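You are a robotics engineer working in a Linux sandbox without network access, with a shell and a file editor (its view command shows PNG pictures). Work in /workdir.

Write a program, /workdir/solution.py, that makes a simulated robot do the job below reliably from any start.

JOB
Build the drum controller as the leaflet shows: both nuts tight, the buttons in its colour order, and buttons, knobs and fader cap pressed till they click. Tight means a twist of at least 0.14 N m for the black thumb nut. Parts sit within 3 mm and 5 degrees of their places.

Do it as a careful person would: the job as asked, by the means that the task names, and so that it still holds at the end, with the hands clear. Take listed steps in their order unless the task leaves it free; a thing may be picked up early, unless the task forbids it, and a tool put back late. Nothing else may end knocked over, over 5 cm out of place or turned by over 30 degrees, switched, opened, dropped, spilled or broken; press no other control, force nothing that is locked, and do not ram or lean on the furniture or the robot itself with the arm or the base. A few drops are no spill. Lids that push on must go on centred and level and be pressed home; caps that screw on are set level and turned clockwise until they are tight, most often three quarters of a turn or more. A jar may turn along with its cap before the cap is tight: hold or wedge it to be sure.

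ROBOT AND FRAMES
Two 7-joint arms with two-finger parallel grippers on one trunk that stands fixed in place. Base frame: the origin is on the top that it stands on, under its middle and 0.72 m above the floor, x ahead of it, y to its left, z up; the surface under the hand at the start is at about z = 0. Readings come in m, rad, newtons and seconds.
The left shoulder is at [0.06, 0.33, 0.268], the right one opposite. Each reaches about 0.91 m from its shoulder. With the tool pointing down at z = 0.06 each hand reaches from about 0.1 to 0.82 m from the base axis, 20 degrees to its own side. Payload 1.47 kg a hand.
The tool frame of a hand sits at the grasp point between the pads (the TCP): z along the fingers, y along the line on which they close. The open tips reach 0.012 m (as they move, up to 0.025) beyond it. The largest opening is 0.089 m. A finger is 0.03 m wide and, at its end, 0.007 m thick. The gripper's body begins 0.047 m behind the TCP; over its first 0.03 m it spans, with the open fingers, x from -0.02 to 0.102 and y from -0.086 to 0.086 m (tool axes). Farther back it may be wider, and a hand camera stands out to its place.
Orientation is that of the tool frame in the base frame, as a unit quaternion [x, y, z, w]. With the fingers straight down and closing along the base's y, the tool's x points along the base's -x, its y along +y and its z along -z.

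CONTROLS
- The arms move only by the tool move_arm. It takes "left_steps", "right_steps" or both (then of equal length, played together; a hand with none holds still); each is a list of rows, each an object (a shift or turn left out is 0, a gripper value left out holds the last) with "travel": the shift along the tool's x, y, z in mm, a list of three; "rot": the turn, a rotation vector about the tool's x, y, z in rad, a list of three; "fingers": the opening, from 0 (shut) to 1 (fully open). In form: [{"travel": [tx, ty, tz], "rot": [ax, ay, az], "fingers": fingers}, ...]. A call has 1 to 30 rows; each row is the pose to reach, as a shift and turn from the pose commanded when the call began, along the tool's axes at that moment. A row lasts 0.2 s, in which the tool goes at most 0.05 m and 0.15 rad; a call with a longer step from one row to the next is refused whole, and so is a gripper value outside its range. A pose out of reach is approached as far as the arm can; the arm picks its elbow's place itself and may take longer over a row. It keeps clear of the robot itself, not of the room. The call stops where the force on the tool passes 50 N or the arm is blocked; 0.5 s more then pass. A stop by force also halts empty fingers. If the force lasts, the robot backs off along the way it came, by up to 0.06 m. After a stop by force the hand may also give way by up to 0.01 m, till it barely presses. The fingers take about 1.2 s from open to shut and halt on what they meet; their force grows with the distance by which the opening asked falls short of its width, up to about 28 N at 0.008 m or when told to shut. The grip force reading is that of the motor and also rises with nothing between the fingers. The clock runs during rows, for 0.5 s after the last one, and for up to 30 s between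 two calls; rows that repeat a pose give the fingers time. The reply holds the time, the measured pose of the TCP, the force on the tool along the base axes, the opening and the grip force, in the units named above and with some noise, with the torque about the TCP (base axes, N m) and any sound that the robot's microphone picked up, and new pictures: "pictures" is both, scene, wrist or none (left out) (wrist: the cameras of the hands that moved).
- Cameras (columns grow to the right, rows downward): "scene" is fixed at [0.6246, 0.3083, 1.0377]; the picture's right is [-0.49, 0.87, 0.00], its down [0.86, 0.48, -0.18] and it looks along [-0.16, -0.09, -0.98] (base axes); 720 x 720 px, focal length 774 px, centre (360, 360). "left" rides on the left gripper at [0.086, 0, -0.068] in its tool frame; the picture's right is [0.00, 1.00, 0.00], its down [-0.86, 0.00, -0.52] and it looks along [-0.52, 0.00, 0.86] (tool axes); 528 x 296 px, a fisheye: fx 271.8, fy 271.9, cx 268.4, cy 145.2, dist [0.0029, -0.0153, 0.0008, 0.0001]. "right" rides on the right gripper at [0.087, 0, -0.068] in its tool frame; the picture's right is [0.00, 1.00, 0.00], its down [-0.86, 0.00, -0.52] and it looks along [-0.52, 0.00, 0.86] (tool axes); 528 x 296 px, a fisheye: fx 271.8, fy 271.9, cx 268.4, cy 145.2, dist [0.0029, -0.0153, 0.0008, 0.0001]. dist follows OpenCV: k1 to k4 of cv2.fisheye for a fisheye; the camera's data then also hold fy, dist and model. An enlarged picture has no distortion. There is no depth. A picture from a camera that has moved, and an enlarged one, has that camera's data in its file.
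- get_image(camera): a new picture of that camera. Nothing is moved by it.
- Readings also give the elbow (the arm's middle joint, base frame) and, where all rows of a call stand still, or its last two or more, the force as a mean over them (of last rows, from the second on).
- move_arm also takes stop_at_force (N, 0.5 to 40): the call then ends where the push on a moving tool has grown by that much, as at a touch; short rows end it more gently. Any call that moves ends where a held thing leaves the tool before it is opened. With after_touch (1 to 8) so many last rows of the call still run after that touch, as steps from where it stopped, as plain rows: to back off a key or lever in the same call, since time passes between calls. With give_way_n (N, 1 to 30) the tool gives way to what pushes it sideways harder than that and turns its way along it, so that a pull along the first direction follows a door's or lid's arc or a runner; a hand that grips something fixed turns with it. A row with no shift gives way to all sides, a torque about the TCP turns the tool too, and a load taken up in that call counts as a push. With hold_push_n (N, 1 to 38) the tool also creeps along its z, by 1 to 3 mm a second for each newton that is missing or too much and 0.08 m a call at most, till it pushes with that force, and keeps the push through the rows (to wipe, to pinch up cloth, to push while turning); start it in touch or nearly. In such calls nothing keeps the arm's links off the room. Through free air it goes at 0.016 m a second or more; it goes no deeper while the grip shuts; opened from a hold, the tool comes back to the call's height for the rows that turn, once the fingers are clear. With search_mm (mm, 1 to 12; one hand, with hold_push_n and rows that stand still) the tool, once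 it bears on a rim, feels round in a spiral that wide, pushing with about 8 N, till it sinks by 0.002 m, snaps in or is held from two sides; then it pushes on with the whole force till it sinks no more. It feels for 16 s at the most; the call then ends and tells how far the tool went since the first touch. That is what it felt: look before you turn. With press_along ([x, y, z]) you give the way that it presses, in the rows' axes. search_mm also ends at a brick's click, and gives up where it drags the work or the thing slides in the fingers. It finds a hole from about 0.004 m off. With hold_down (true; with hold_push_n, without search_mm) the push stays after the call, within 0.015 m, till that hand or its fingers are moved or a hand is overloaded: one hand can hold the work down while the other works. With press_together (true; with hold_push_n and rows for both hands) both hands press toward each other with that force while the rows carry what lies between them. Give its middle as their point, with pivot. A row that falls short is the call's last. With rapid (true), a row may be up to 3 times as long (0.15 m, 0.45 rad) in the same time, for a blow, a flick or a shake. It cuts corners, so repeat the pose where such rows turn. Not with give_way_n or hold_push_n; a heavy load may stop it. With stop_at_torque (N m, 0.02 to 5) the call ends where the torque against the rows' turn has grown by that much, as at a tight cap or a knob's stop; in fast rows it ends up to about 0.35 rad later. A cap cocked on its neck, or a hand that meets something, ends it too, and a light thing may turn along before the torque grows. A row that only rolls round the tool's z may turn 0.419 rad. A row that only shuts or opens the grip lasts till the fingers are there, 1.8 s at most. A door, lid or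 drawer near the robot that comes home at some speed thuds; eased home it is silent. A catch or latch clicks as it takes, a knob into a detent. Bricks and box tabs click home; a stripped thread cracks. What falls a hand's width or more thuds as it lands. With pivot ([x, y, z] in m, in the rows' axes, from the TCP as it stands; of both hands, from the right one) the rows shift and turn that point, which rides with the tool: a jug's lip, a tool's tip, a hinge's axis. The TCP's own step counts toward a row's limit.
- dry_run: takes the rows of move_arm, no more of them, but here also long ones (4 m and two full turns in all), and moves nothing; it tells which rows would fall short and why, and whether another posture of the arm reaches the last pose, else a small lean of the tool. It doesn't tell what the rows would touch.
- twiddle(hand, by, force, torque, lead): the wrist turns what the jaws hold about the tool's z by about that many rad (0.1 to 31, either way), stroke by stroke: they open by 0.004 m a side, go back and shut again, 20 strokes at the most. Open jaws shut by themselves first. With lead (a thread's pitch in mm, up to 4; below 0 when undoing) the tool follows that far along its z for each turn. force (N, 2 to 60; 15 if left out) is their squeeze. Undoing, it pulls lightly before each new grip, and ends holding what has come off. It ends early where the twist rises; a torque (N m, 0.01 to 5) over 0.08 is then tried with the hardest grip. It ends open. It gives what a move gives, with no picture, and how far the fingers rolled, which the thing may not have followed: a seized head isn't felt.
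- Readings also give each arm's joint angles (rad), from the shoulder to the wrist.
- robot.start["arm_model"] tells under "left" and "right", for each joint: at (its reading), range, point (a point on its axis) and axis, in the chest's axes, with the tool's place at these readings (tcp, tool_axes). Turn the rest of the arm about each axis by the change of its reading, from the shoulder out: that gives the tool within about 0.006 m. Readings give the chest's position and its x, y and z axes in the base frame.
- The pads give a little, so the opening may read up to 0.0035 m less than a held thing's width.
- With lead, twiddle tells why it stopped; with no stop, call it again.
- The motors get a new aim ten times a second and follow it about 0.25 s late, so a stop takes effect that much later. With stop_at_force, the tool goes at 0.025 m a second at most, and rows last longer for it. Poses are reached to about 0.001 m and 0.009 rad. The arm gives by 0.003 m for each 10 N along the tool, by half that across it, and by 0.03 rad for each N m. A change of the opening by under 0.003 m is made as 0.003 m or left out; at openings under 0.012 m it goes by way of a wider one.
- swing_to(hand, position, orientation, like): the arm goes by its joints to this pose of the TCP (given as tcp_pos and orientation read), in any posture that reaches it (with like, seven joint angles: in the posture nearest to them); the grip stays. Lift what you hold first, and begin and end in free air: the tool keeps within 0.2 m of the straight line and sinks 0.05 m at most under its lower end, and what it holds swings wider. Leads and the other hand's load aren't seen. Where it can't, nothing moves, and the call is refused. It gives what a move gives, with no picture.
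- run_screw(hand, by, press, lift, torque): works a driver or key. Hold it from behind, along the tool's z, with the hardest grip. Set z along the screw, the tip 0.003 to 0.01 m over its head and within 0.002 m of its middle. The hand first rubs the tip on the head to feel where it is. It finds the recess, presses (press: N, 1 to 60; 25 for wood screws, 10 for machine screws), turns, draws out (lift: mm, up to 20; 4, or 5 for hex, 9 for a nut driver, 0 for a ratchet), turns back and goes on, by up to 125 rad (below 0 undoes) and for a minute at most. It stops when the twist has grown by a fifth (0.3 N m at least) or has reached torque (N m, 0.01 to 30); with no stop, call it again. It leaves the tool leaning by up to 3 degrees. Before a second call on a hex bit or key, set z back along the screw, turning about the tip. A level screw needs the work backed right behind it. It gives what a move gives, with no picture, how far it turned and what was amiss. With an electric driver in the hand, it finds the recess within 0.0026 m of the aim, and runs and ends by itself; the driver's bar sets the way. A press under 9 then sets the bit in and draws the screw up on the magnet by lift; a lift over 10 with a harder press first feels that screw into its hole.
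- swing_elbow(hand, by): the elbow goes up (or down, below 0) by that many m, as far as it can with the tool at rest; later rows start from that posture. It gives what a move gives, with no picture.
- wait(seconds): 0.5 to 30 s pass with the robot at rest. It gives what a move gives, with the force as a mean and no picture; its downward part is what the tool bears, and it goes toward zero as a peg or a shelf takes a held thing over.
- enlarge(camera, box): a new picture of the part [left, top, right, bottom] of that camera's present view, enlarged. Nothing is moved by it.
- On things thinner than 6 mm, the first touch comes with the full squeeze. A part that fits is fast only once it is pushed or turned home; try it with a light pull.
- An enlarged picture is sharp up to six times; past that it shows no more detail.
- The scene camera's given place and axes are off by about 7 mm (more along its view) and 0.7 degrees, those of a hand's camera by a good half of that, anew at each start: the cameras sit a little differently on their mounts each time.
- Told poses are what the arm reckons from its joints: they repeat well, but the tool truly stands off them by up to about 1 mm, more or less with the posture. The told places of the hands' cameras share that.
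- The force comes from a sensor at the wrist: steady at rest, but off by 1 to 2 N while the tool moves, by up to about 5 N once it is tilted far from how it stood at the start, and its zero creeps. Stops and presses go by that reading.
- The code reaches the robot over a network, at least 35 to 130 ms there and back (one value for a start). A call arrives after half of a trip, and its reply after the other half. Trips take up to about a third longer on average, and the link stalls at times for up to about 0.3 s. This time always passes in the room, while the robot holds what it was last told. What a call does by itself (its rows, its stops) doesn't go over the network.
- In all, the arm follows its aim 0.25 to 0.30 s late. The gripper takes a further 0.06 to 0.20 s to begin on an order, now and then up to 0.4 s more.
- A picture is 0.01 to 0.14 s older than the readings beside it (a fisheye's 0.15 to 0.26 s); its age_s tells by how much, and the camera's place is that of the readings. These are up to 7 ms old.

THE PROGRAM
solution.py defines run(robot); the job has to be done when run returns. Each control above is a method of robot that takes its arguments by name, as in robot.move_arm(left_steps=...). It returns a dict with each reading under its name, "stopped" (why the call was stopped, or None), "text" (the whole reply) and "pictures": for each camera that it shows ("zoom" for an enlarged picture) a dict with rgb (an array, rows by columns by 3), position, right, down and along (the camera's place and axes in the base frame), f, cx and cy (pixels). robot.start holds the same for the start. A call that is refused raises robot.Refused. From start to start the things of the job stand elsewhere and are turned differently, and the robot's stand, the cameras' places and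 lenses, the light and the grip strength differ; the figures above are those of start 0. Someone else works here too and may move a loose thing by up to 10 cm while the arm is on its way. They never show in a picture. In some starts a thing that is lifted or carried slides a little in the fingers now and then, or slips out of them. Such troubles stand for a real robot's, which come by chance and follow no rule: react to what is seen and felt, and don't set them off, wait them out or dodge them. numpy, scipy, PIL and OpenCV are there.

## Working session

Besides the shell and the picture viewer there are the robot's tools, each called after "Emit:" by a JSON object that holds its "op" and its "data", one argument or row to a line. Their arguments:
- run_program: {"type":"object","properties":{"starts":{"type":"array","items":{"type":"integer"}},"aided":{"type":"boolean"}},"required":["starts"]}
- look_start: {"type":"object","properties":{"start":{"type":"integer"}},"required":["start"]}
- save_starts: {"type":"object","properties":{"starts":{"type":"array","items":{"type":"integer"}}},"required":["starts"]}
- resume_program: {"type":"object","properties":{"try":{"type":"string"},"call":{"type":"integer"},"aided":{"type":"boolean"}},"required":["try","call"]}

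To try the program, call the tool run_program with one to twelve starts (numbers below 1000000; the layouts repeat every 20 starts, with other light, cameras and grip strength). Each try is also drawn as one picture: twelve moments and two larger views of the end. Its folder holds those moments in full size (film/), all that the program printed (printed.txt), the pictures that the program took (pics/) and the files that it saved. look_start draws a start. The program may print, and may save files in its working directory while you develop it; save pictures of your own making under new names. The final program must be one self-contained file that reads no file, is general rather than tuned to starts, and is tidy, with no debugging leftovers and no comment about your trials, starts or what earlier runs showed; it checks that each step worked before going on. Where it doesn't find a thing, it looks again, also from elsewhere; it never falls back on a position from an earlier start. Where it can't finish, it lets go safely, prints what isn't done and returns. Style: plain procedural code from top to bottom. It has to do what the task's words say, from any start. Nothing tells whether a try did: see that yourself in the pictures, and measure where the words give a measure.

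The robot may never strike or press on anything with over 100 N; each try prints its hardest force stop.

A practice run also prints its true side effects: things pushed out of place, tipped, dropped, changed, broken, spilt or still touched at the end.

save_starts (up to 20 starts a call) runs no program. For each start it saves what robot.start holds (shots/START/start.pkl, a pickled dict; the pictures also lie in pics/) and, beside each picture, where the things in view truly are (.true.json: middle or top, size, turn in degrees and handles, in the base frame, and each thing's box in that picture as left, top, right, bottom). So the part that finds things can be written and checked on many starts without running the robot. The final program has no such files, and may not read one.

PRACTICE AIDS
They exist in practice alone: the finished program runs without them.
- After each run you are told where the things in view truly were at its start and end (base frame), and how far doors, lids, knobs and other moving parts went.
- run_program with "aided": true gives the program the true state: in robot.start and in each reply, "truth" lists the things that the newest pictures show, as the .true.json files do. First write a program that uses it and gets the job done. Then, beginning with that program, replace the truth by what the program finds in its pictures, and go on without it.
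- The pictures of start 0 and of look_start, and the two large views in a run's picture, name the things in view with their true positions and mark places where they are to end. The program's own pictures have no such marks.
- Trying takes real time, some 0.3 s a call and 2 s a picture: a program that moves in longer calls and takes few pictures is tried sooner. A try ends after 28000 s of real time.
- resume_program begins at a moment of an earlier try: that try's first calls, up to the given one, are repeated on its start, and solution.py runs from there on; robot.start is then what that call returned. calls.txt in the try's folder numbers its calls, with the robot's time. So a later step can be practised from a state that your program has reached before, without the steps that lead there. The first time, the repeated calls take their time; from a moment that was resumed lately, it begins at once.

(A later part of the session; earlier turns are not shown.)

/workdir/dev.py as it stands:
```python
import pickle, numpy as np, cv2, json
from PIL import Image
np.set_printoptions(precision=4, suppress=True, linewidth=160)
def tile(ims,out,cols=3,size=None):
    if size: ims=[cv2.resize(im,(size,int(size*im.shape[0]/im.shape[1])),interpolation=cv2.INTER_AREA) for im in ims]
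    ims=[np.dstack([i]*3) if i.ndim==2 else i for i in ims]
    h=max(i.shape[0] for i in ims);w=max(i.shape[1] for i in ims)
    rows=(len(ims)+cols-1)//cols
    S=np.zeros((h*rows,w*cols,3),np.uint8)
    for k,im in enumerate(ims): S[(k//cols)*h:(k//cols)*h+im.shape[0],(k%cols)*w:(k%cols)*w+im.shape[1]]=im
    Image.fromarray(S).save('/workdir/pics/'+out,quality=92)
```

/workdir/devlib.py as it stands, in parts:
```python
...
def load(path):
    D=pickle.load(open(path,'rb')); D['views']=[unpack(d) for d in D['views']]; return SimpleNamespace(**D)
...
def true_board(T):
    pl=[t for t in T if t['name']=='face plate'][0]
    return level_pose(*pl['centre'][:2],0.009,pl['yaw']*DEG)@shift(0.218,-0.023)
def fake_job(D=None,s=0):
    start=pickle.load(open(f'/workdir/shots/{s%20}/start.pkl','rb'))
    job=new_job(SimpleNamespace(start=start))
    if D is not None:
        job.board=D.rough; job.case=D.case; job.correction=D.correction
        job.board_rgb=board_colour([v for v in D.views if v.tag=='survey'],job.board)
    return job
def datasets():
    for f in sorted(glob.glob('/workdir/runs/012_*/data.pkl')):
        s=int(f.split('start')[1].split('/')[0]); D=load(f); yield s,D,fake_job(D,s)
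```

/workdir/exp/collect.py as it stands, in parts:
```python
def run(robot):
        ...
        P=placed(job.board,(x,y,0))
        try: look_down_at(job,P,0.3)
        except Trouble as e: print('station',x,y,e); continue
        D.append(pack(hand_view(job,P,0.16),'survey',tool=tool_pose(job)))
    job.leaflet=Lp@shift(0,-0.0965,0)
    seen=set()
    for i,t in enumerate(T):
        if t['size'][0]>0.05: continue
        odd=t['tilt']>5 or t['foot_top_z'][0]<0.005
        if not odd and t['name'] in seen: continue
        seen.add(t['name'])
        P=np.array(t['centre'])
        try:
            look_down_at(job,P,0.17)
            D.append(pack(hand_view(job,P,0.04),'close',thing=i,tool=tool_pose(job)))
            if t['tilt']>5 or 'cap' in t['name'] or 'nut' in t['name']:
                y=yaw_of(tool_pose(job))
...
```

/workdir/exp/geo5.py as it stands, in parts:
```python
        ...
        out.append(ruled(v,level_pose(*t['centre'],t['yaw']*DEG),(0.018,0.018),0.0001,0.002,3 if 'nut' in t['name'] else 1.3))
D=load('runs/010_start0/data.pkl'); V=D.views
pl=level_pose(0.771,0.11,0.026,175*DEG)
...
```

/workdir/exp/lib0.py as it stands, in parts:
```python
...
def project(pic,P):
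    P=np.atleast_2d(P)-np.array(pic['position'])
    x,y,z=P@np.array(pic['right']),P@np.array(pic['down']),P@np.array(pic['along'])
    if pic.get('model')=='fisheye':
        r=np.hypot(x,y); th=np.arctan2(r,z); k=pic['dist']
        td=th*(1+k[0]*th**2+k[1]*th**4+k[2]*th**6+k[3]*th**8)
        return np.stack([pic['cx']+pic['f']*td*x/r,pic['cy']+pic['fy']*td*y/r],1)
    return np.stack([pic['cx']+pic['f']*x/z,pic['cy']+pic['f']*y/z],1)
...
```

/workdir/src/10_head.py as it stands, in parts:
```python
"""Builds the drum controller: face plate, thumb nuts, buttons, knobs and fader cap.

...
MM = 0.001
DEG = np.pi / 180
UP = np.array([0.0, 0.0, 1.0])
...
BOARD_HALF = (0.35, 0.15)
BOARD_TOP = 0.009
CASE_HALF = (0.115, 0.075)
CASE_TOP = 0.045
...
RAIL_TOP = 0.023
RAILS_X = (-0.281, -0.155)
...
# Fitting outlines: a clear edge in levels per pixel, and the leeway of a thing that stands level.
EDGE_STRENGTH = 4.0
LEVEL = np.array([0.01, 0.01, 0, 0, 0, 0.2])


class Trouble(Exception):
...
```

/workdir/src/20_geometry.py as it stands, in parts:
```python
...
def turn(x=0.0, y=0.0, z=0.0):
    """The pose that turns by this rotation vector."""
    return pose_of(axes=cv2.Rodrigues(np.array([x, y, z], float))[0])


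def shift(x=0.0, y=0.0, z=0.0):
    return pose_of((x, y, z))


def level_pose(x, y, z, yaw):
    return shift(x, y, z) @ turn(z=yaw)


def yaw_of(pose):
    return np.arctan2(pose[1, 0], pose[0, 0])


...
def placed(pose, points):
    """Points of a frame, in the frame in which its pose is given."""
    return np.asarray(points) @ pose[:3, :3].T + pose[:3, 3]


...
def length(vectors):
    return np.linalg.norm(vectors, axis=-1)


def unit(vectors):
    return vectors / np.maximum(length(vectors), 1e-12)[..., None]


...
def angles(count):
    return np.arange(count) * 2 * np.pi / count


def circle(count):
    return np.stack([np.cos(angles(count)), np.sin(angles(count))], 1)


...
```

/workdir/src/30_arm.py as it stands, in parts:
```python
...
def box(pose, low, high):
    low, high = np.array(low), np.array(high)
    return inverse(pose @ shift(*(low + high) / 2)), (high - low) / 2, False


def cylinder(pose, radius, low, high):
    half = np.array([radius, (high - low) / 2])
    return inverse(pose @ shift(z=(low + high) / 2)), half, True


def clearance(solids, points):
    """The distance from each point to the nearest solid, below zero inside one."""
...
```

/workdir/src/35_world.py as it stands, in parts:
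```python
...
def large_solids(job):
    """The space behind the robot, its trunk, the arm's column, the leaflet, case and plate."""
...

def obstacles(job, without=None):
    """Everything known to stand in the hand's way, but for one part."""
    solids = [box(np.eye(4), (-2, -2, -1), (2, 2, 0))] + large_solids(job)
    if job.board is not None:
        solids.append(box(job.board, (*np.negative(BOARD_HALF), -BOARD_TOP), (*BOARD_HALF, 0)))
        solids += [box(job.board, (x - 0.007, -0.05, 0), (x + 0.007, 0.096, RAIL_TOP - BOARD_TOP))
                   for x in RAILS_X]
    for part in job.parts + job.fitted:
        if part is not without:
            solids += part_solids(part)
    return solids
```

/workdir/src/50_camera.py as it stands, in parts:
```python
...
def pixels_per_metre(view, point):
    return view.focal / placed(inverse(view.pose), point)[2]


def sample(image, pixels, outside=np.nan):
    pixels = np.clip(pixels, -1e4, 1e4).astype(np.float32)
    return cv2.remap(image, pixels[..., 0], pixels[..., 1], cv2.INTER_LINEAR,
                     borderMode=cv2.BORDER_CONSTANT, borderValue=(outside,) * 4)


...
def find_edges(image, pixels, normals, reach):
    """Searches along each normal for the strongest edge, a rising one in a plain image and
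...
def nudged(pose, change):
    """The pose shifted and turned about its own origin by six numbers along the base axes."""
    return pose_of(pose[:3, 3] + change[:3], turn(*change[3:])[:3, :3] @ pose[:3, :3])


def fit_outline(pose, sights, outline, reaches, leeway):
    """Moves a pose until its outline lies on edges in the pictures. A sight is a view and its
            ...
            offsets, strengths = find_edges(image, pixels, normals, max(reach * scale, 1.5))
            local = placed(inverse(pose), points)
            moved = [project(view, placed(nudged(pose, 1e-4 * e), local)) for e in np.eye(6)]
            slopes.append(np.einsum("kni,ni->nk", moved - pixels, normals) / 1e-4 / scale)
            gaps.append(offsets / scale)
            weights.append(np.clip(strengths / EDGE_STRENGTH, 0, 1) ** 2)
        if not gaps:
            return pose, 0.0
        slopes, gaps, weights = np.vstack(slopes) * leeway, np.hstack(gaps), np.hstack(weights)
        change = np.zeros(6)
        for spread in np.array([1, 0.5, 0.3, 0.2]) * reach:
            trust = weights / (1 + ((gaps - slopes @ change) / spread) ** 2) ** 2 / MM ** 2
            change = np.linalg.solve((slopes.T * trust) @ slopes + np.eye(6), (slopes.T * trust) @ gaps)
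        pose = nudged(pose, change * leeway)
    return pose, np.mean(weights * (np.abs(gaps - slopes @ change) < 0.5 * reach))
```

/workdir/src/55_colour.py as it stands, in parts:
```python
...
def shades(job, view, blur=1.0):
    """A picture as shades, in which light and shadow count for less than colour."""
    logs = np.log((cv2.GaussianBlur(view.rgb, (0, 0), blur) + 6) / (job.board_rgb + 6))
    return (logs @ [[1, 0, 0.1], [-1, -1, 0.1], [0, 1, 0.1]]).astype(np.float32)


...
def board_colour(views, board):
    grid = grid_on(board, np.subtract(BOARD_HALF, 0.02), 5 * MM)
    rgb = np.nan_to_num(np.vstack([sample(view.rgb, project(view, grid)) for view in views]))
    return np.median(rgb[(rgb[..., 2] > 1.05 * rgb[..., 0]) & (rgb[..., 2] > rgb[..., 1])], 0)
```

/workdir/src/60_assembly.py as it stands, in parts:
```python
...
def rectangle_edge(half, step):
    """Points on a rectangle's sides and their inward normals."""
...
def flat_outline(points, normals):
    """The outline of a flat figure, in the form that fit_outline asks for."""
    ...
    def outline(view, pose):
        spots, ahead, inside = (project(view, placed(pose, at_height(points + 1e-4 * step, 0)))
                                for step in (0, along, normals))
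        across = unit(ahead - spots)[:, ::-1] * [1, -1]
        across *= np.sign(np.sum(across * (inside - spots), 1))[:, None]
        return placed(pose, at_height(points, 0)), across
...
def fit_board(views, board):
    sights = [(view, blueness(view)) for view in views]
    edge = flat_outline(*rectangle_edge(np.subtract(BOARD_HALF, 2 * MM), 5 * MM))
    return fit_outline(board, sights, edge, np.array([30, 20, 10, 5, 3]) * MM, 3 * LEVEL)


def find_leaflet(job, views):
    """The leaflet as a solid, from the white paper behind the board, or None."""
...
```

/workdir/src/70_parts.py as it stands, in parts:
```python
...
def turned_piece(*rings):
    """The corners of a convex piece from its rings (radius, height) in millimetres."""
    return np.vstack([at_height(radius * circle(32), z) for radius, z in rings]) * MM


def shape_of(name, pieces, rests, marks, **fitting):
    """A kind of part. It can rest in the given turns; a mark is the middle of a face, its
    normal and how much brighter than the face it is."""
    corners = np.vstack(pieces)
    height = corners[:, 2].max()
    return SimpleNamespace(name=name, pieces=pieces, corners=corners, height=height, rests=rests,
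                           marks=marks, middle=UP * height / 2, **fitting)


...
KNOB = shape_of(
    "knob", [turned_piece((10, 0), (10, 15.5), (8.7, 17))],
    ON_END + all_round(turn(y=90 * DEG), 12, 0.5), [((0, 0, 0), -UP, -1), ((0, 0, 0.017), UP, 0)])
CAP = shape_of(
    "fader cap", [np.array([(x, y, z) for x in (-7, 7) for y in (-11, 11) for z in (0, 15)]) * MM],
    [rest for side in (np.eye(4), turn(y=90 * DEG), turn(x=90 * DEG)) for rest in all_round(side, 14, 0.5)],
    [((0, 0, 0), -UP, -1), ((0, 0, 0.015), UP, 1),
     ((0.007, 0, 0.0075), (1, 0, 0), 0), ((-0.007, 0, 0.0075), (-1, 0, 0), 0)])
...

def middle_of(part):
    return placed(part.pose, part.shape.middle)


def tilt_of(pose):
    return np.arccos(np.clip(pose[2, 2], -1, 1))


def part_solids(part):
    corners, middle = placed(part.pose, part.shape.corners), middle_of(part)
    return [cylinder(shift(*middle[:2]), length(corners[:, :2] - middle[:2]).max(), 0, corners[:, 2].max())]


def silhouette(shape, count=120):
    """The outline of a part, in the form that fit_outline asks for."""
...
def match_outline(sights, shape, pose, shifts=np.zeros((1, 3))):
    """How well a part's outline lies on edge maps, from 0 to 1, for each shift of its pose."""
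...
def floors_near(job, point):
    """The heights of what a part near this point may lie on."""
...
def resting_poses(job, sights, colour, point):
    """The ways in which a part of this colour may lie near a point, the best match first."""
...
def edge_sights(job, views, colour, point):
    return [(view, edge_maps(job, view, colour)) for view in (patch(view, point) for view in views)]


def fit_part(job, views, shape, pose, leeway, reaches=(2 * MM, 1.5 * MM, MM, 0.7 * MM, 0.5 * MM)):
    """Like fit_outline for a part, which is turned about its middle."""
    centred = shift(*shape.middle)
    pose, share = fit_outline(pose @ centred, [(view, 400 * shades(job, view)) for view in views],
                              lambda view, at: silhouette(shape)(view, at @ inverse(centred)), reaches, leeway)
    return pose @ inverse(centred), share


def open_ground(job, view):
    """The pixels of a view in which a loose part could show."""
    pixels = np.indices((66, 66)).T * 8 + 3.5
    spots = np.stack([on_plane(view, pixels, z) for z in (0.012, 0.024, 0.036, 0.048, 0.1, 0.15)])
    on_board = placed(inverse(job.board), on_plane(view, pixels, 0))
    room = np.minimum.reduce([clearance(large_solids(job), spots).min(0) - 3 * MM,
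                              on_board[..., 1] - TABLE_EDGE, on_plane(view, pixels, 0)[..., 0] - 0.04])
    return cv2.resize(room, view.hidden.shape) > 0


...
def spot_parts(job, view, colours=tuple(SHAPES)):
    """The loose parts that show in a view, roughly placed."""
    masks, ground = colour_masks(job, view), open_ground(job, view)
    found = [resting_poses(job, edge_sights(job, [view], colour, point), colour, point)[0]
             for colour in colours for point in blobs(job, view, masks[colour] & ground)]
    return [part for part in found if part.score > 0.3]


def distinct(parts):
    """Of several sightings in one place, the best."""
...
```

View /workdir/pics/a.jpg

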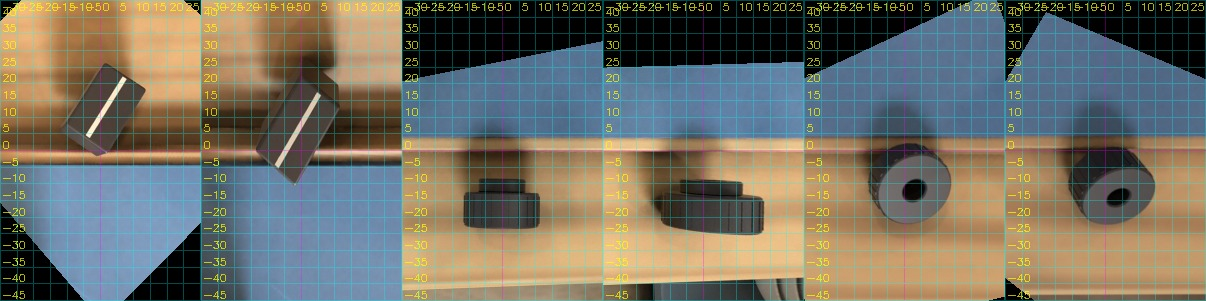

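```bash
cd /workdir && python3 - <<'EOF'
p='src/60_assembly.py'; s=open(p).read()
s=s.replace("np.subtract(BOARD_HALF, 2 * MM), 5 * MM","np.subtract(BOARD_HALF, BOARD_RIM), 5 * MM")
open(p,'w').write(s)
p='src/10_head.py'; s=open(p).read()
s=s.replace("BOARD_TOP = 0.009\n","BOARD_RIM = 0.004\nBOARD_TOP = 0.009\n").replace("LEVEL = np.array([0.01, 0.01, 0, 0, 0, 0.2])\n","LEVEL = np.array([0.01, 0.01, 0, 0, 0, 0.2])\nLOOSE = np.array([0.003, 0.003, 0.002, 0.15, 0.15, 0.15])\n")
open(p,'w').write(s)
EOF
cat >> src/70_parts.py <<'EOF'
def mark_misfit(views, shape, pose):
    """How badly the middles of a part's faces agree with its holes and lines, from 0 to 1."""
    misfits, weights = [0.25], [0.05]
    for view in views:
        for middle, normal, expected in shape.marks:
            facing = unit(view.pose[:3, 3] - placed(pose, middle)) @ pose[:3, :3] @ normal
            if facing > 0.2:
                across = np.eye(3)[np.argsort(np.abs(normal))[:2]]
                spots = middle + np.stack([0.4 * circle(8), 5.7 * circle(8)]) * MM @ across
                inner, outer = np.median(sample(view.rgb, project(view, placed(pose, spots)), 0).mean(2), 1)
                misfits.append(min((np.clip(2 * np.log((inner + 6) / (outer + 6)), -1, 1) - expected) ** 2, 1))
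                weights.append(facing)
    return np.average(misfits, weights=weights)


def look_alikes(shape, pose):
    """The poses in which a part has nearly the same outline."""
    quarters = {CAP.name: (0, 1, 2, 3), KNOB.name: (0, 2)}.get(shape.name, (0,))
    return [pose @ shift(*shape.middle) @ turn(y=k * np.pi / 2) @ shift(*-shape.middle) for k in quarters]


def gap_below(job, shape, pose):
    """How far a part would hover over what bears it, below zero where it would sink in."""
    return clearance(supports(job), placed(pose, shape.corners)).min()


def identify(job, views, colour, point):
    """The part of this colour near a point and its exact pose, from close views."""
    sights = edge_sights(job, views, colour, point)
    guesses = resting_poses(job, sights, colour, point)
    starts = [guesses[0]]
    for guess in guesses:
        if len(starts) < 6 and guess.score > 0.6 * guesses[0].score and not any(
                guess.shape is other.shape and np.trace(guess.pose[:3, :3].T @ other.pose[:3, :3]) > 2.5
                for other in starts):
            starts.append(guess)
    found = []
    for start in starts:
        rough, _ = fit_part(job, [view for view, _ in sights], start.shape, start.pose, LOOSE,
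                            np.array([3, 3, 2, 2, 1.5, 1.5, 1]) * MM)
        for pose in look_alikes(start.shape, rough):
            pose, _ = fit_part(job, views, start.shape, pose, LOOSE, np.array([1, 0.7, 0.5, 0.5]) * MM)
            score = (match_outline(sights, start.shape, pose)[0] - 0.2 * mark_misfit(views, start.shape, pose)
                     - 0.03 * np.clip(abs(gap_below(job, start.shape, pose)) / MM - 1, 0, 4))
            found.append(SimpleNamespace(colour=colour, shape=start.shape, pose=pose, score=score))
    return sorted(found, key=lambda part: -part.score)


EOF
python3 - <<'EOF'
p='/workdir/src/35_world.py'; s=open(p).read()
a=s.index('def obstacles')
s=s[:a]+'''def supports(job):
    """The table, the board with its rails, and the large things."""
    solids = [box(np.eye(4), (-2, -2, -1), (2, 2, 0))] + large_solids(job)
    if job.board is not None:
        solids.append(box(job.board, (*np.negative(BOARD_HALF), -0.03), (*BOARD_HALF, 0)))
        solids += [box(job.board, (x - 0.007, -0.05, 0), (x + 0.007, 0.098, RAIL_TOP - BOARD_TOP))
                   for x in RAILS_X]
    return solids


def obstacles(job, without=None):
    """Everything known to stand in the hand's way, but for one part."""
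    return supports(job) + [part_solid(part) for part in job.parts + job.fitted if part is not without]


'''
open(p,'w').write(s)
p='/workdir/src/70_parts.py'; s=open(p).read()
s=s.replace("def part_solids(part)","def part_solid(part)").replace("return [cylinder(shift(*middle[:2]), length(corners[:, :2] - middle[:2]).max(), 0, corners[:, 2].max())]","return cylinder(shift(*middle[:2]), length(corners[:, :2] - middle[:2]).max(), 0, corners[:, 2].max())")
open(p,'w').write(s)
EOF
cat > exp/v6.py <<'EOF'
import sys; sys.path.insert(0,'/workdir')
from devlib import *
out=[];W={}
for s,D,job in datasets():
    t0=time.time()
    S=[v for v in D.views if v.tag=='survey']
    job.board,sh=fit_board(S,job.board); job.leaflet=find_leaflet(job,S); job.plate=job.board@shift(-0.217,0.025,0.017)
    P=distinct([p for v in S for p in spot_parts(job,v)]); line=[]
    for i,t in enumerate(D.truth):
        V=[v for v in D.views if v.tag=='close' and v.thing==i]
        if not V: continue
        p=min(P,key=lambda p:length(middle_of(p)-t['centre']))
        F=identify(job,V,p.colour,middle_of(p)); q=F[0]
        riv=[f.score for f in F if f.shape is not q.shape or f.pose[:3,2]@q.pose[:3,2]<0.9]
        e=(middle_of(q)-t['centre'])*1e3; bad=q.shape.name not in t['name'] or abs(tilt_of(q.pose)/DEG-t['tilt'])>5 or length(e)>2
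        if len(V)>1 or bad: line.append('%s%s(%d) %.2f/%.2f e%.1f t%d/%d g%.1f'%('BAD ' if bad else '',t['name'][:3],len(V),q.score,max(riv+[0]),length(e),t['tilt'],tilt_of(q.pose)/DEG,gap_below(job,q.shape,q.pose)*1e3))
        p.pose=q.pose;p.shape=q.shape
        if bad and len(V)>1:
            for v in V:
                im=np.clip(v.rgb*(1.6 if p.colour=='black' else 1),0,255).astype(np.uint8).copy()
                for u in project(v,silhouette(q.shape)(v,q.pose)[0]): cv2.circle(im,tuple(int(x) for x in u.round()),1,(0,255,0),-1)
                out.append(im[114:-114,114:-114])
    print(s,' | '.join(line),round(time.time()-t0))
if out: tile(out,'a.jpg',6,220)
EOF
python3 exp/v6.py
```

```text
21 bla(2) 0.78/0.63 e0.8 t0/2 g-0.1 | BAD red(1) 0.87/0.80 e2.2 t0/1 g1.7 | BAD yel(1) 0.83/0.76 e2.3 t0/179 g1.8 | whi(2) 0.47/0.30 e1.1 t82/81 g0.4 | BAD gre(1) 0.69/0.59 e1.3 t0/5 g-2.4 | fad(2) 0.60/0.41 e0.4 t18/17 g-1.5 10
22 bla(2) 0.71/0.55 e0.4 t90/89 g-0.1 | BAD red(1) 0.89/0.78 e2.3 t0/1 g1.8 | BAD whi(1) 0.86/0.82 e2.3 t0/1 g1.6 | BAD blu(1) 0.87/0.76 e2.3 t0/1 g1.2 | gre(2) 0.72/0.46 e1.8 t82/82 g-1.7 | BAD ora(1) 0.74/0.57 e2.1 t0/0 g2.5 | fad(2) 0.71/0.54 e1.6 t0/2 g-1.0 11
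25 bla(2) 0.82/0.73 e1.8 t0/3 g0.4 | BAD red(1) 0.90/0.81 e2.1 t0/2 g1.3 | BAD yel(1) 0.90/0.78 e2.3 t0/3 g1.2 | BAD whi(1) 0.83/0.76 e3.2 t0/1 g2.7 | blu(2) 0.50/0.30 e1.3 t81/81 g0.9 | BAD gre(2) 0.64/0.00 e3.7 t82/84 g-3.6 | whi(2) 0.67/0.00 e1.5 t82/84 g-1.6 | BAD ora(1) 0.89/0.74 e2.6 t0/3 g2.3 | ora(2) 0.80/0.77 e1.0 t90/90 g1.0 | BAD fad(2) 0.58/0.40 e1.2 t0/7 g-1.6 10
30 bla(2) 0.76/0.67 e0.6 t0/1 g0.3 | red(2) 0.79/0.59 e0.7 t82/81 g-0.3 | whi(2) 0.69/0.36 e0.5 t82/80 g0.2 | ora(2) 0.87/0.68 e0.8 t90/90 g0.6 | fad(2) 0.77/0.57 e1.1 t0/4 g-1.3 10
31 bla(2) 0.75/0.66 e1.4 t0/1 g0.3 | BAD red(2) 0.74/0.48 e2.1 t82/82 g-2.0 | whi(2) 0.52/0.00 e1.6 t81/82 g-0.4 | BAD ora(1) 0.83/0.69 e3.5 t0/1 g3.6 | BAD fad(2) 0.49/0.44 e6.0 t24/18 g-5.3 10
33 bla(2) 0.70/0.64 e1.3 t0/1 g-0.8 | BAD blu(1) 0.87/0.86 e3.2 t0/165 g0.8 | BAD fad(2) 0.66/0.50 e2.6 t180/176 g-2.4 8
36 bla(2) 0.66/0.44 e1.0 t90/88 g0.6 | bla(2) 0.70/0.54 e0.7 t90/89 g-0.4 | yel(2) 0.81/0.00 e0.4 t81/81 g0.1 | whi(2) 0.73/0.00 e0.8 t81/81 g0.7 | blu(2) 0.61/0.48 e1.0 t82/84 g-1.1 | BAD ora(1) 0.88/0.72 e2.8 t0/1 g3.0 | fad(2) 0.68/0.68 e0.8 t90/91 g-0.8 11
37 bla(2) 0.78/0.65 e0.3 t0/2 g-0.5 | bla(2) 0.79/0.00 e0.4 t180/175 g-1.0 | BAD red(1) 0.88/0.78 e2.1 t0/0 g1.6 | whi(2) 0.65/0.00 e0.7 t81/80 g-0.3 | blu(2) 0.61/0.50 e0.9 t82/83 g-0.5 | BAD fad(2) 0.64/0.44 e3.1 t0/4 g-3.4 9
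39 bla(2) 0.74/0.69 e0.7 t29/29 g-0.3 | bla(2) 0.76/0.71 e1.0 t0/3 g-1.2 | BAD red(1) 0.89/0.78 e2.3 t0/2 g1.5 | BAD whi(1) 0.82/0.74 e3.5 t0/0 g3.0 | blu(2) 0.62/0.47 e0.9 t82/84 g-1.0 | BAD gre(1) 0.72/0.54 e3.0 t82/79 g-3.1 | ora(2) 0.85/0.65 e1.0 t86/86 g-0.9 | BAD fad(2) 0.72/0.72 e2.3 t0/3 g-2.3 10
```

```bash
cd /workdir && cat > exp/v7.py <<'EOF'
import sys; sys.path.insert(0,'/workdir')
from devlib import *
import os
if not os.path.exists('/tmp/inst.pkl'):
    I=[]
    def alls():
        yield from datasets()
        D=load('runs/010_start0/data.pkl'); job=fake_job(); job.board=true_board(D.truth); job.case=D.case; job.board_rgb=board_colour(D.views[12:],job.board)
        for k,i in enumerate((3,4,6,13,14)):
            for v in D.views[17+2*k:19+2*k]: v.tag='close'; v.thing=i
        yield 0,D,job
    for s,D,job in alls():
        S=[v for v in D.views if v.tag=='survey']
        if S: job.board,sh=fit_board(S,job.board)
        for i,t in enumerate(D.truth):
            V=[v for v in D.views if v.tag=='close' and v.thing==i]
            if not V: continue
            c=t['name'].split()[0].replace('fader','black')
            F=[f for f in identify(job,V,c,np.array(t['centre'])) if f.shape.name in t['name']]
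            q=min(F[:4],key=lambda f:abs(tilt_of(f.pose)/DEG-t['tilt'])//15)
            if abs(tilt_of(q.pose)/DEG-t['tilt'])>15: continue
            E=[]
            for v in V:
                pts,n=silhouette(q.shape,200)(v,q.pose); px=project(v,pts); sc=pixels_per_metre(v,q.pose[:3,3])
                o,st=find_edges(400*shades(job,v),px,n,0.8*MM*sc); o2,st2=find_edges(v.rgb,px+n*o[:,None],n,1.5)
                ok=st>6
                E.append((SimpleNamespace(pose=v.pose,focal=v.focal,centre=v.centre),(px+n*o[:,None])[ok],sc,np.median(o2[ok])))
            I.append((s,t,q.shape.name,q.pose,E,c))
    pickle.dump(I,open('/tmp/inst.pkl','wb'))
I=pickle.load(open('/tmp/inst.pkl','rb'))
for c in SHAPES: print(c,'rgb edge minus shade edge px',np.mean([e[3] for x in I if x[5]==c for e in x[4]]))
def rbox(x):
    a,b,h,c=x; P=[]
    for k in range(3):
        d=np.full(3,c);d[k]=0
        P+=[(sx*(a-d[0]),sy*(b-d[1]),h/2+sz*(h/2-d[2])) for sx in(-1,1) for sy in(-1,1) for sz in(-1,1)]
    return [np.array(P)*MM]
M={'button':(lambda x:[turned_piece((x[0],0),(x[1],x[2]),(x[1],x[3])),turned_piece((x[4],x[3]),(x[4],x[5]),(x[6],x[7])),turned_piece((x[8],x[7]),(x[8],x[9]),(x[10],x[11]))],[10.5,11.9,1.5,17,14.5,19,13.5,20,11.5,29,10,30.5]),
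 'thumb nut':(lambda x:[turned_piece((x[0],0),(x[0],x[1])),turned_piece((x[2],x[1]),(x[3],x[1]+0.8),(x[3],x[4]-0.8),(x[5],x[4]))],[6.75,4,10.5,11,14,10.5]),
 'knob':(lambda x:[turned_piece((x[4],0),(x[0],1),(x[0],x[1]),(x[2],x[3]))],[10,15.5,8.7,17,9.8]),'fader cap':(rbox,[7,11,15,0.5])}
def sd(pieces,pose,v,px):
    best=np.full(len(px),-1e9)
    for p in pieces:
        u=project(v,placed(pose,p)); u=u[cv2.convexHull(u.astype(np.float32),returnPoints=False)[:,0]]; n=unit(np.roll(u,-1,0)-u)[:,::-1]*[-1,1]
        best=np.maximum(best,(px@n.T-(u*n).sum(1)).min(1))
    return best
from scipy.sparse import lil_matrix
for name,(f,x0) in M.items():
    J=[x for x in I if x[2]==name]
    if name=='button': J=[x for k,x in enumerate(J) if len(x[4])>1 or k%3==0]
    n0=len(x0)
    def res(x,split=False):
        P=f(x[:n0]);R=[]
        for k,(s,t,_,pose,E,c) in enumerate(J):
            d=x[n0+6*k:n0+6*k+6]*[MM,MM,MM,0.05,0.05,0.05]; p=nudged(pose,d)
            r=[sd(P,p,v,px)/sc/MM for v,px,sc,_ in E]
            low=placed(p,np.vstack(P))[:,2].min(); fl=0.009 if t['foot_top_z'][0]>0.005 else 0
            r.append([(low-fl)/MM*1.5,*(p[:2,2]*30*(t['tilt']%180==0)),*(d[3:]*0.1)]); R.append(np.hstack(r))
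        return R if split else np.hstack(R)
    x=np.r_[x0,np.zeros(6*len(J))]; R=res(x,True); Sp=lil_matrix((sum(map(len,R)),len(x)),dtype=int); o=0
    for k,r in enumerate(R): Sp[o:o+len(r),:n0]=1; Sp[o:o+len(r),n0+6*k:n0+6*k+6]=1; o+=len(r)
    x=least_squares(res,x+1e-3,jac_sparsity=Sp,loss='soft_l1',f_scale=0.08,diff_step=None,max_nfev=60).x
    print(name,x[:n0].round(2),'median res',np.median(np.abs(res(x))))
EOF
time python3 exp/v7.py
```

```text
black rgb edge minus shade edge px -0.532906883131628
orange rgb edge minus shade edge px 0.10618408072332386
red rgb edge minus shade edge px -0.004467726343621811
yellow rgb edge minus shade edge px -0.08750460677159329
white rgb edge minus shade edge px 0.4495159717480419
blue rgb edge minus shade edge px -0.046170269998793416
green rgb edge minus shade edge px -0.15564291153402468
button [10.16 12.04  1.73 18.08 14.42 19.88 14.52 20.13 11.49 29.15 10.1  30.65] median res 0.07047621638331052
thumb nut [ 6.82  4.01 10.8  11.06 13.91 10.39] median res 0.07716090397970128
knob [10.2  15.43  8.83 17.13  9.65] median res 0.05684437103677134
fader cap [ 6.93 10.89 15.    0.4 ] median res 0.05051855276447908
real	0m46.293s
user	0m43.833s
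sys	0m0.586s
```

```bash
cd /workdir && python3 - <<'EOF'
p='/workdir/src/70_parts.py'; s=open(p).read()
a=s.index('def shape_of'); b=s.index('def middle_of')
s=s[:a]+'''def bevelled_block(half, bevel):
    """The corners of a block that stands on the origin, from its half sizes in millimetres."""
    signs = np.array([(x, y, z) for x in (-1, 1) for y in (-1, 1) for z in (-1, 1)])
    return (np.vstack([signs * (half - bevel * (1 - axis)) for axis in np.eye(3)]) + UP * half[2]) * MM


def all_round(pose, count=24, share=1.0):
    return [turn(z=yaw * share) @ pose for yaw in angles(count)]


def shape_of(name, pieces, **details):
    """A kind of part, made of convex pieces. Its details are
    rests: the turns in which it can lie;
    top: points on the rim of its top face and the directions in which the rim runs there;
    marks: the middles of faces, their normals, and whether they are dark (-1) or bright (1);
    waist: the heights between which it is widest;
    grip: the height of the fingertips and the opening when it is held from above;
    mouth, seat: the height of its foot over the plate as it starts to go in, and when home."""
    corners = np.vstack(pieces)
    height = corners[:, 2].max()
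    return SimpleNamespace(name=name, pieces=pieces, corners=corners, height=height,
                           middle=UP * height / 2, **details)


ON_END = [np.eye(4), turn(x=np.pi)]
BUTTON = shape_of(
    "button", [turned_piece((10.2, 0), (12, 1.8), (12, 18)), turned_piece((14.5, 18), (14.5, 20.1)),
               turned_piece((11.5, 20.1), (11.5, 29.1), (10.1, 30.6))],
    rests=ON_END + all_round(turn(y=81.5 * DEG)), top=(0.01 * circle(40), circle(40)), marks=[],
    waist=(0.018, 0.0201), grip=(0.0213, 0.023), mouth=0.0, seat=-0.018)
NUT = shape_of(
    "thumb nut", [turned_piece((6.85, 0), (6.85, 4)),
                  turned_piece((10.8, 4), (11.05, 4.8), (11.05, 13.1), (10.4, 13.95))],
    rests=ON_END + all_round(turn(y=90 * DEG)), top=(0.0104 * circle(40), circle(40)), marks=[],
    waist=(0.0048, 0.0131), grip=(0.004, 0.022), mouth=0.01, seat=0.0)
KNOB = shape_of(
    "knob", [turned_piece((9.7, 0), (10.2, 1), (10.2, 15.4), (8.8, 17.1))],
    rests=ON_END + all_round(turn(y=90 * DEG), 12, 0.5), top=(0.0087 * circle(40), circle(40)),
    marks=[((0, 0, 0), -UP, -1), ((0, 0, 0.017), UP, 0)],
    waist=(0.001, 0.0154), grip=(0.004, 0.02), mouth=0.012, seat=0.001)
CAP = shape_of(
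    "fader cap", [bevelled_block((6.95, 10.9, 7.5), 0.4)],
    rests=[rest for side in (turn(), turn(y=90 * DEG), turn(x=90 * DEG)) for rest in all_round(side, 14, 0.5)],
    top=rectangle_edge((0.0068, 0.0108), 1.5 * MM),
    marks=[((0, 0, 0), -UP, -1), ((0, 0, 0.015), UP, 1),
           ((0.007, 0, 0.0075), (1, 0, 0), 0), ((-0.007, 0, 0.0075), (-1, 0, 0), 0)],
    waist=(0.0005, 0.0145), grip=(0.003, 0.022), mouth=0.01, seat=0.003)
SHAPES = {"black": (NUT, CAP), "orange": (KNOB,),
          **{colour: (BUTTON,) for colour in ("red", "yellow", "white", "blue", "green")}}


'''+s[b:]
a=s.index('def fit_part'); b=s.index('def open_ground')
s=s[:a]+'''def fit_part(sights, shape, pose, leeway, reaches, with_top=True):
    """Fits a part's outline, and the rim of its top where that shows, to edges within reaches
    that are given in millimetres."""
    def outline(view, middle):
        lines = [silhouette(shape)(view, middle @ shift(*-shape.middle))]
        if with_top and unit(view.pose[:3, 3] - middle[:3, 3]) @ middle[:3, 2] > 0.3:
            lines.append(flat_outline(*shape.top)(view, middle @ shift(*shape.middle)))
        return [np.vstack(column) for column in zip(*lines)]
    middle, _ = fit_outline(pose @ shift(*shape.middle), sights, outline, np.array(reaches) * MM, leeway)
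    return middle @ shift(*-shape.middle)


def shade_sights(job, views):
    return [(view, 400 * shades(job, view)) for view in views]


'''+s[b:]
a=s.index('def identify')
s=s[:a]+'''def stood_upright(job, pose):
    floor = min(floors_near(job, pose[:3, 3]), key=lambda height: abs(height - pose[2, 3]))
    return level_pose(*pose[:2, 3], floor, yaw_of(pose))


def identify(job, views, colour, point):
    """The part of this colour near a point and its exact pose, from close views."""
    sights = edge_sights(job, views, colour, point)
    guesses = resting_poses(job, sights, colour, point)
    starts = [guesses[0]]
    for guess in guesses:
        if len(starts) < 6 and guess.score > 0.6 * guesses[0].score and not any(
                guess.shape is other.shape and np.trace(guess.pose[:3, :3].T @ other.pose[:3, :3]) > 2.5
                for other in starts):
            starts.append(guess)
    coarse, fine = shade_sights(job, [view for view, _ in sights]), shade_sights(job, views)
    found = []
    for start in starts:
        shape = start.shape
        rough = fit_part(coarse, shape, start.pose, LOOSE, (3, 3, 2, 2, 1.5, 1.5, 1), with_top=False)
        for pose in look_alikes(shape, rough):
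            pose = fit_part(fine, shape, pose, LOOSE, (1, 0.7), with_top=False)
            pose = fit_part(fine, shape, pose, LOOSE, (0.7, 0.5, 0.5))
            if tilt_of(pose) < 7 * DEG:
                pose = fit_part(fine, shape, stood_upright(job, pose), LEVEL, (1, 0.7, 0.5))
            score = (match_outline(sights, shape, pose)[0] - 0.2 * mark_misfit(views, shape, pose)
                     - 0.03 * np.clip(abs(gap_below(job, shape, pose)) / MM - 1, 0, 4))
            found.append(SimpleNamespace(colour=colour, shape=shape, pose=pose, score=score))
    return sorted(found, key=lambda part: -part.score)


'''
open(p,'w').write(s)
p='/workdir/src/50_camera.py'; s=open(p).read()
s=s.replace('''        slopes, gaps, weights = np.vstack(slopes) * leeway, np.hstack(gaps), np.hstack(weights)
        change = np.zeros(6)
''','''        gaps, weights = np.hstack(gaps), np.hstack(weights)
        slopes = np.column_stack([np.vstack(slopes) * leeway, np.full(len(gaps), EDGE_BLEED)])
        change = np.zeros(7)
''').replace("@ slopes + np.eye(6)","@ slopes + np.eye(7)").replace("nudged(pose, change * leeway)","nudged(pose, change[:6] * leeway)")
open(p,'w').write(s)
p='/workdir/src/10_head.py'; s=open(p).read()
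s=s.replace("EDGE_STRENGTH = 4.0\n","EDGE_STRENGTH = 4.0\nEDGE_BLEED = 0.2 * MM\n")
open(p,'w').write(s)
EOF
sed -i "s/if len(V)>1 or bad: line/if t['tilt'] or bad or 'cap' in t['name']: line/" exp/v6.py; python3 exp/v6.py
```

```text
21 BAD yel(1) 0.80/0.47 e3.1 t0/179 g2.6 | whi(2) 0.51/0.35 e1.0 t82/81 g0.4 | BAD fad(2) 0.61/0.46 e2.0 t18/13 g0.7 9
22 bla(2) 0.71/0.55 e0.5 t90/89 g-0.1 | gre(2) 0.72/0.47 e2.0 t82/81 g-1.8 | fad(2) 0.75/0.58 e1.3 t0/0 g0.0 11
25 BAD yel(1) 0.79/0.68 e8.2 t0/178 g7.6 | blu(2) 0.52/0.38 e1.3 t81/80 g0.9 | BAD gre(2) 0.75/0.00 e2.8 t82/82 g-2.6 | whi(2) 0.69/0.00 e1.5 t82/83 g-1.5 | ora(2) 0.82/0.80 e0.9 t90/90 g0.7 | fad(2) 0.74/0.47 e0.5 t0/0 g0.0 10
30 red(2) 0.82/0.56 e0.6 t82/81 g-0.2 | whi(2) 0.70/0.33 e0.5 t82/81 g0.2 | ora(2) 0.89/0.72 e1.0 t90/89 g-0.4 | fad(2) 0.82/0.64 e0.5 t0/0 g0.0 10
31 BAD red(2) 0.75/0.46 e2.3 t82/82 g-2.0 | whi(2) 0.61/0.00 e1.6 t81/81 g-0.5 | fad(2) 0.71/0.64 e1.7 t24/24 g-1.5 9
33 fad(2) 0.75/0.56 e1.7 t180/178 g-0.9 8
36 bla(2) 0.66/0.46 e1.0 t90/88 g0.5 | bla(2) 0.69/0.54 e0.7 t90/89 g-0.5 | yel(2) 0.83/0.00 e0.3 t81/81 g0.3 | whi(2) 0.76/0.00 e0.6 t81/81 g0.6 | blu(2) 0.58/0.43 e1.0 t82/82 g0.5 | fad(2) 0.73/0.71 e0.4 t90/89 g-1.1 11
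37 bla(2) 0.79/0.00 e0.4 t180/175 g-1.0 | whi(2) 0.72/0.00 e0.8 t81/82 g-0.1 | blu(2) 0.61/0.37 e0.9 t82/82 g0.4 | fad(2) 0.68/0.49 e0.6 t0/0 g0.0 9
39 bla(2) 0.74/0.68 e0.8 t29/28 g-0.2 | blu(2) 0.62/0.46 e0.7 t82/82 g-0.4 | BAD gre(1) 0.76/0.52 e3.0 t82/79 g-3.2 | ora(2) 0.85/0.66 e1.5 t86/86 g-1.9 | fad(2) 0.79/0.73 e1.0 t0/0 g0.0 10
```

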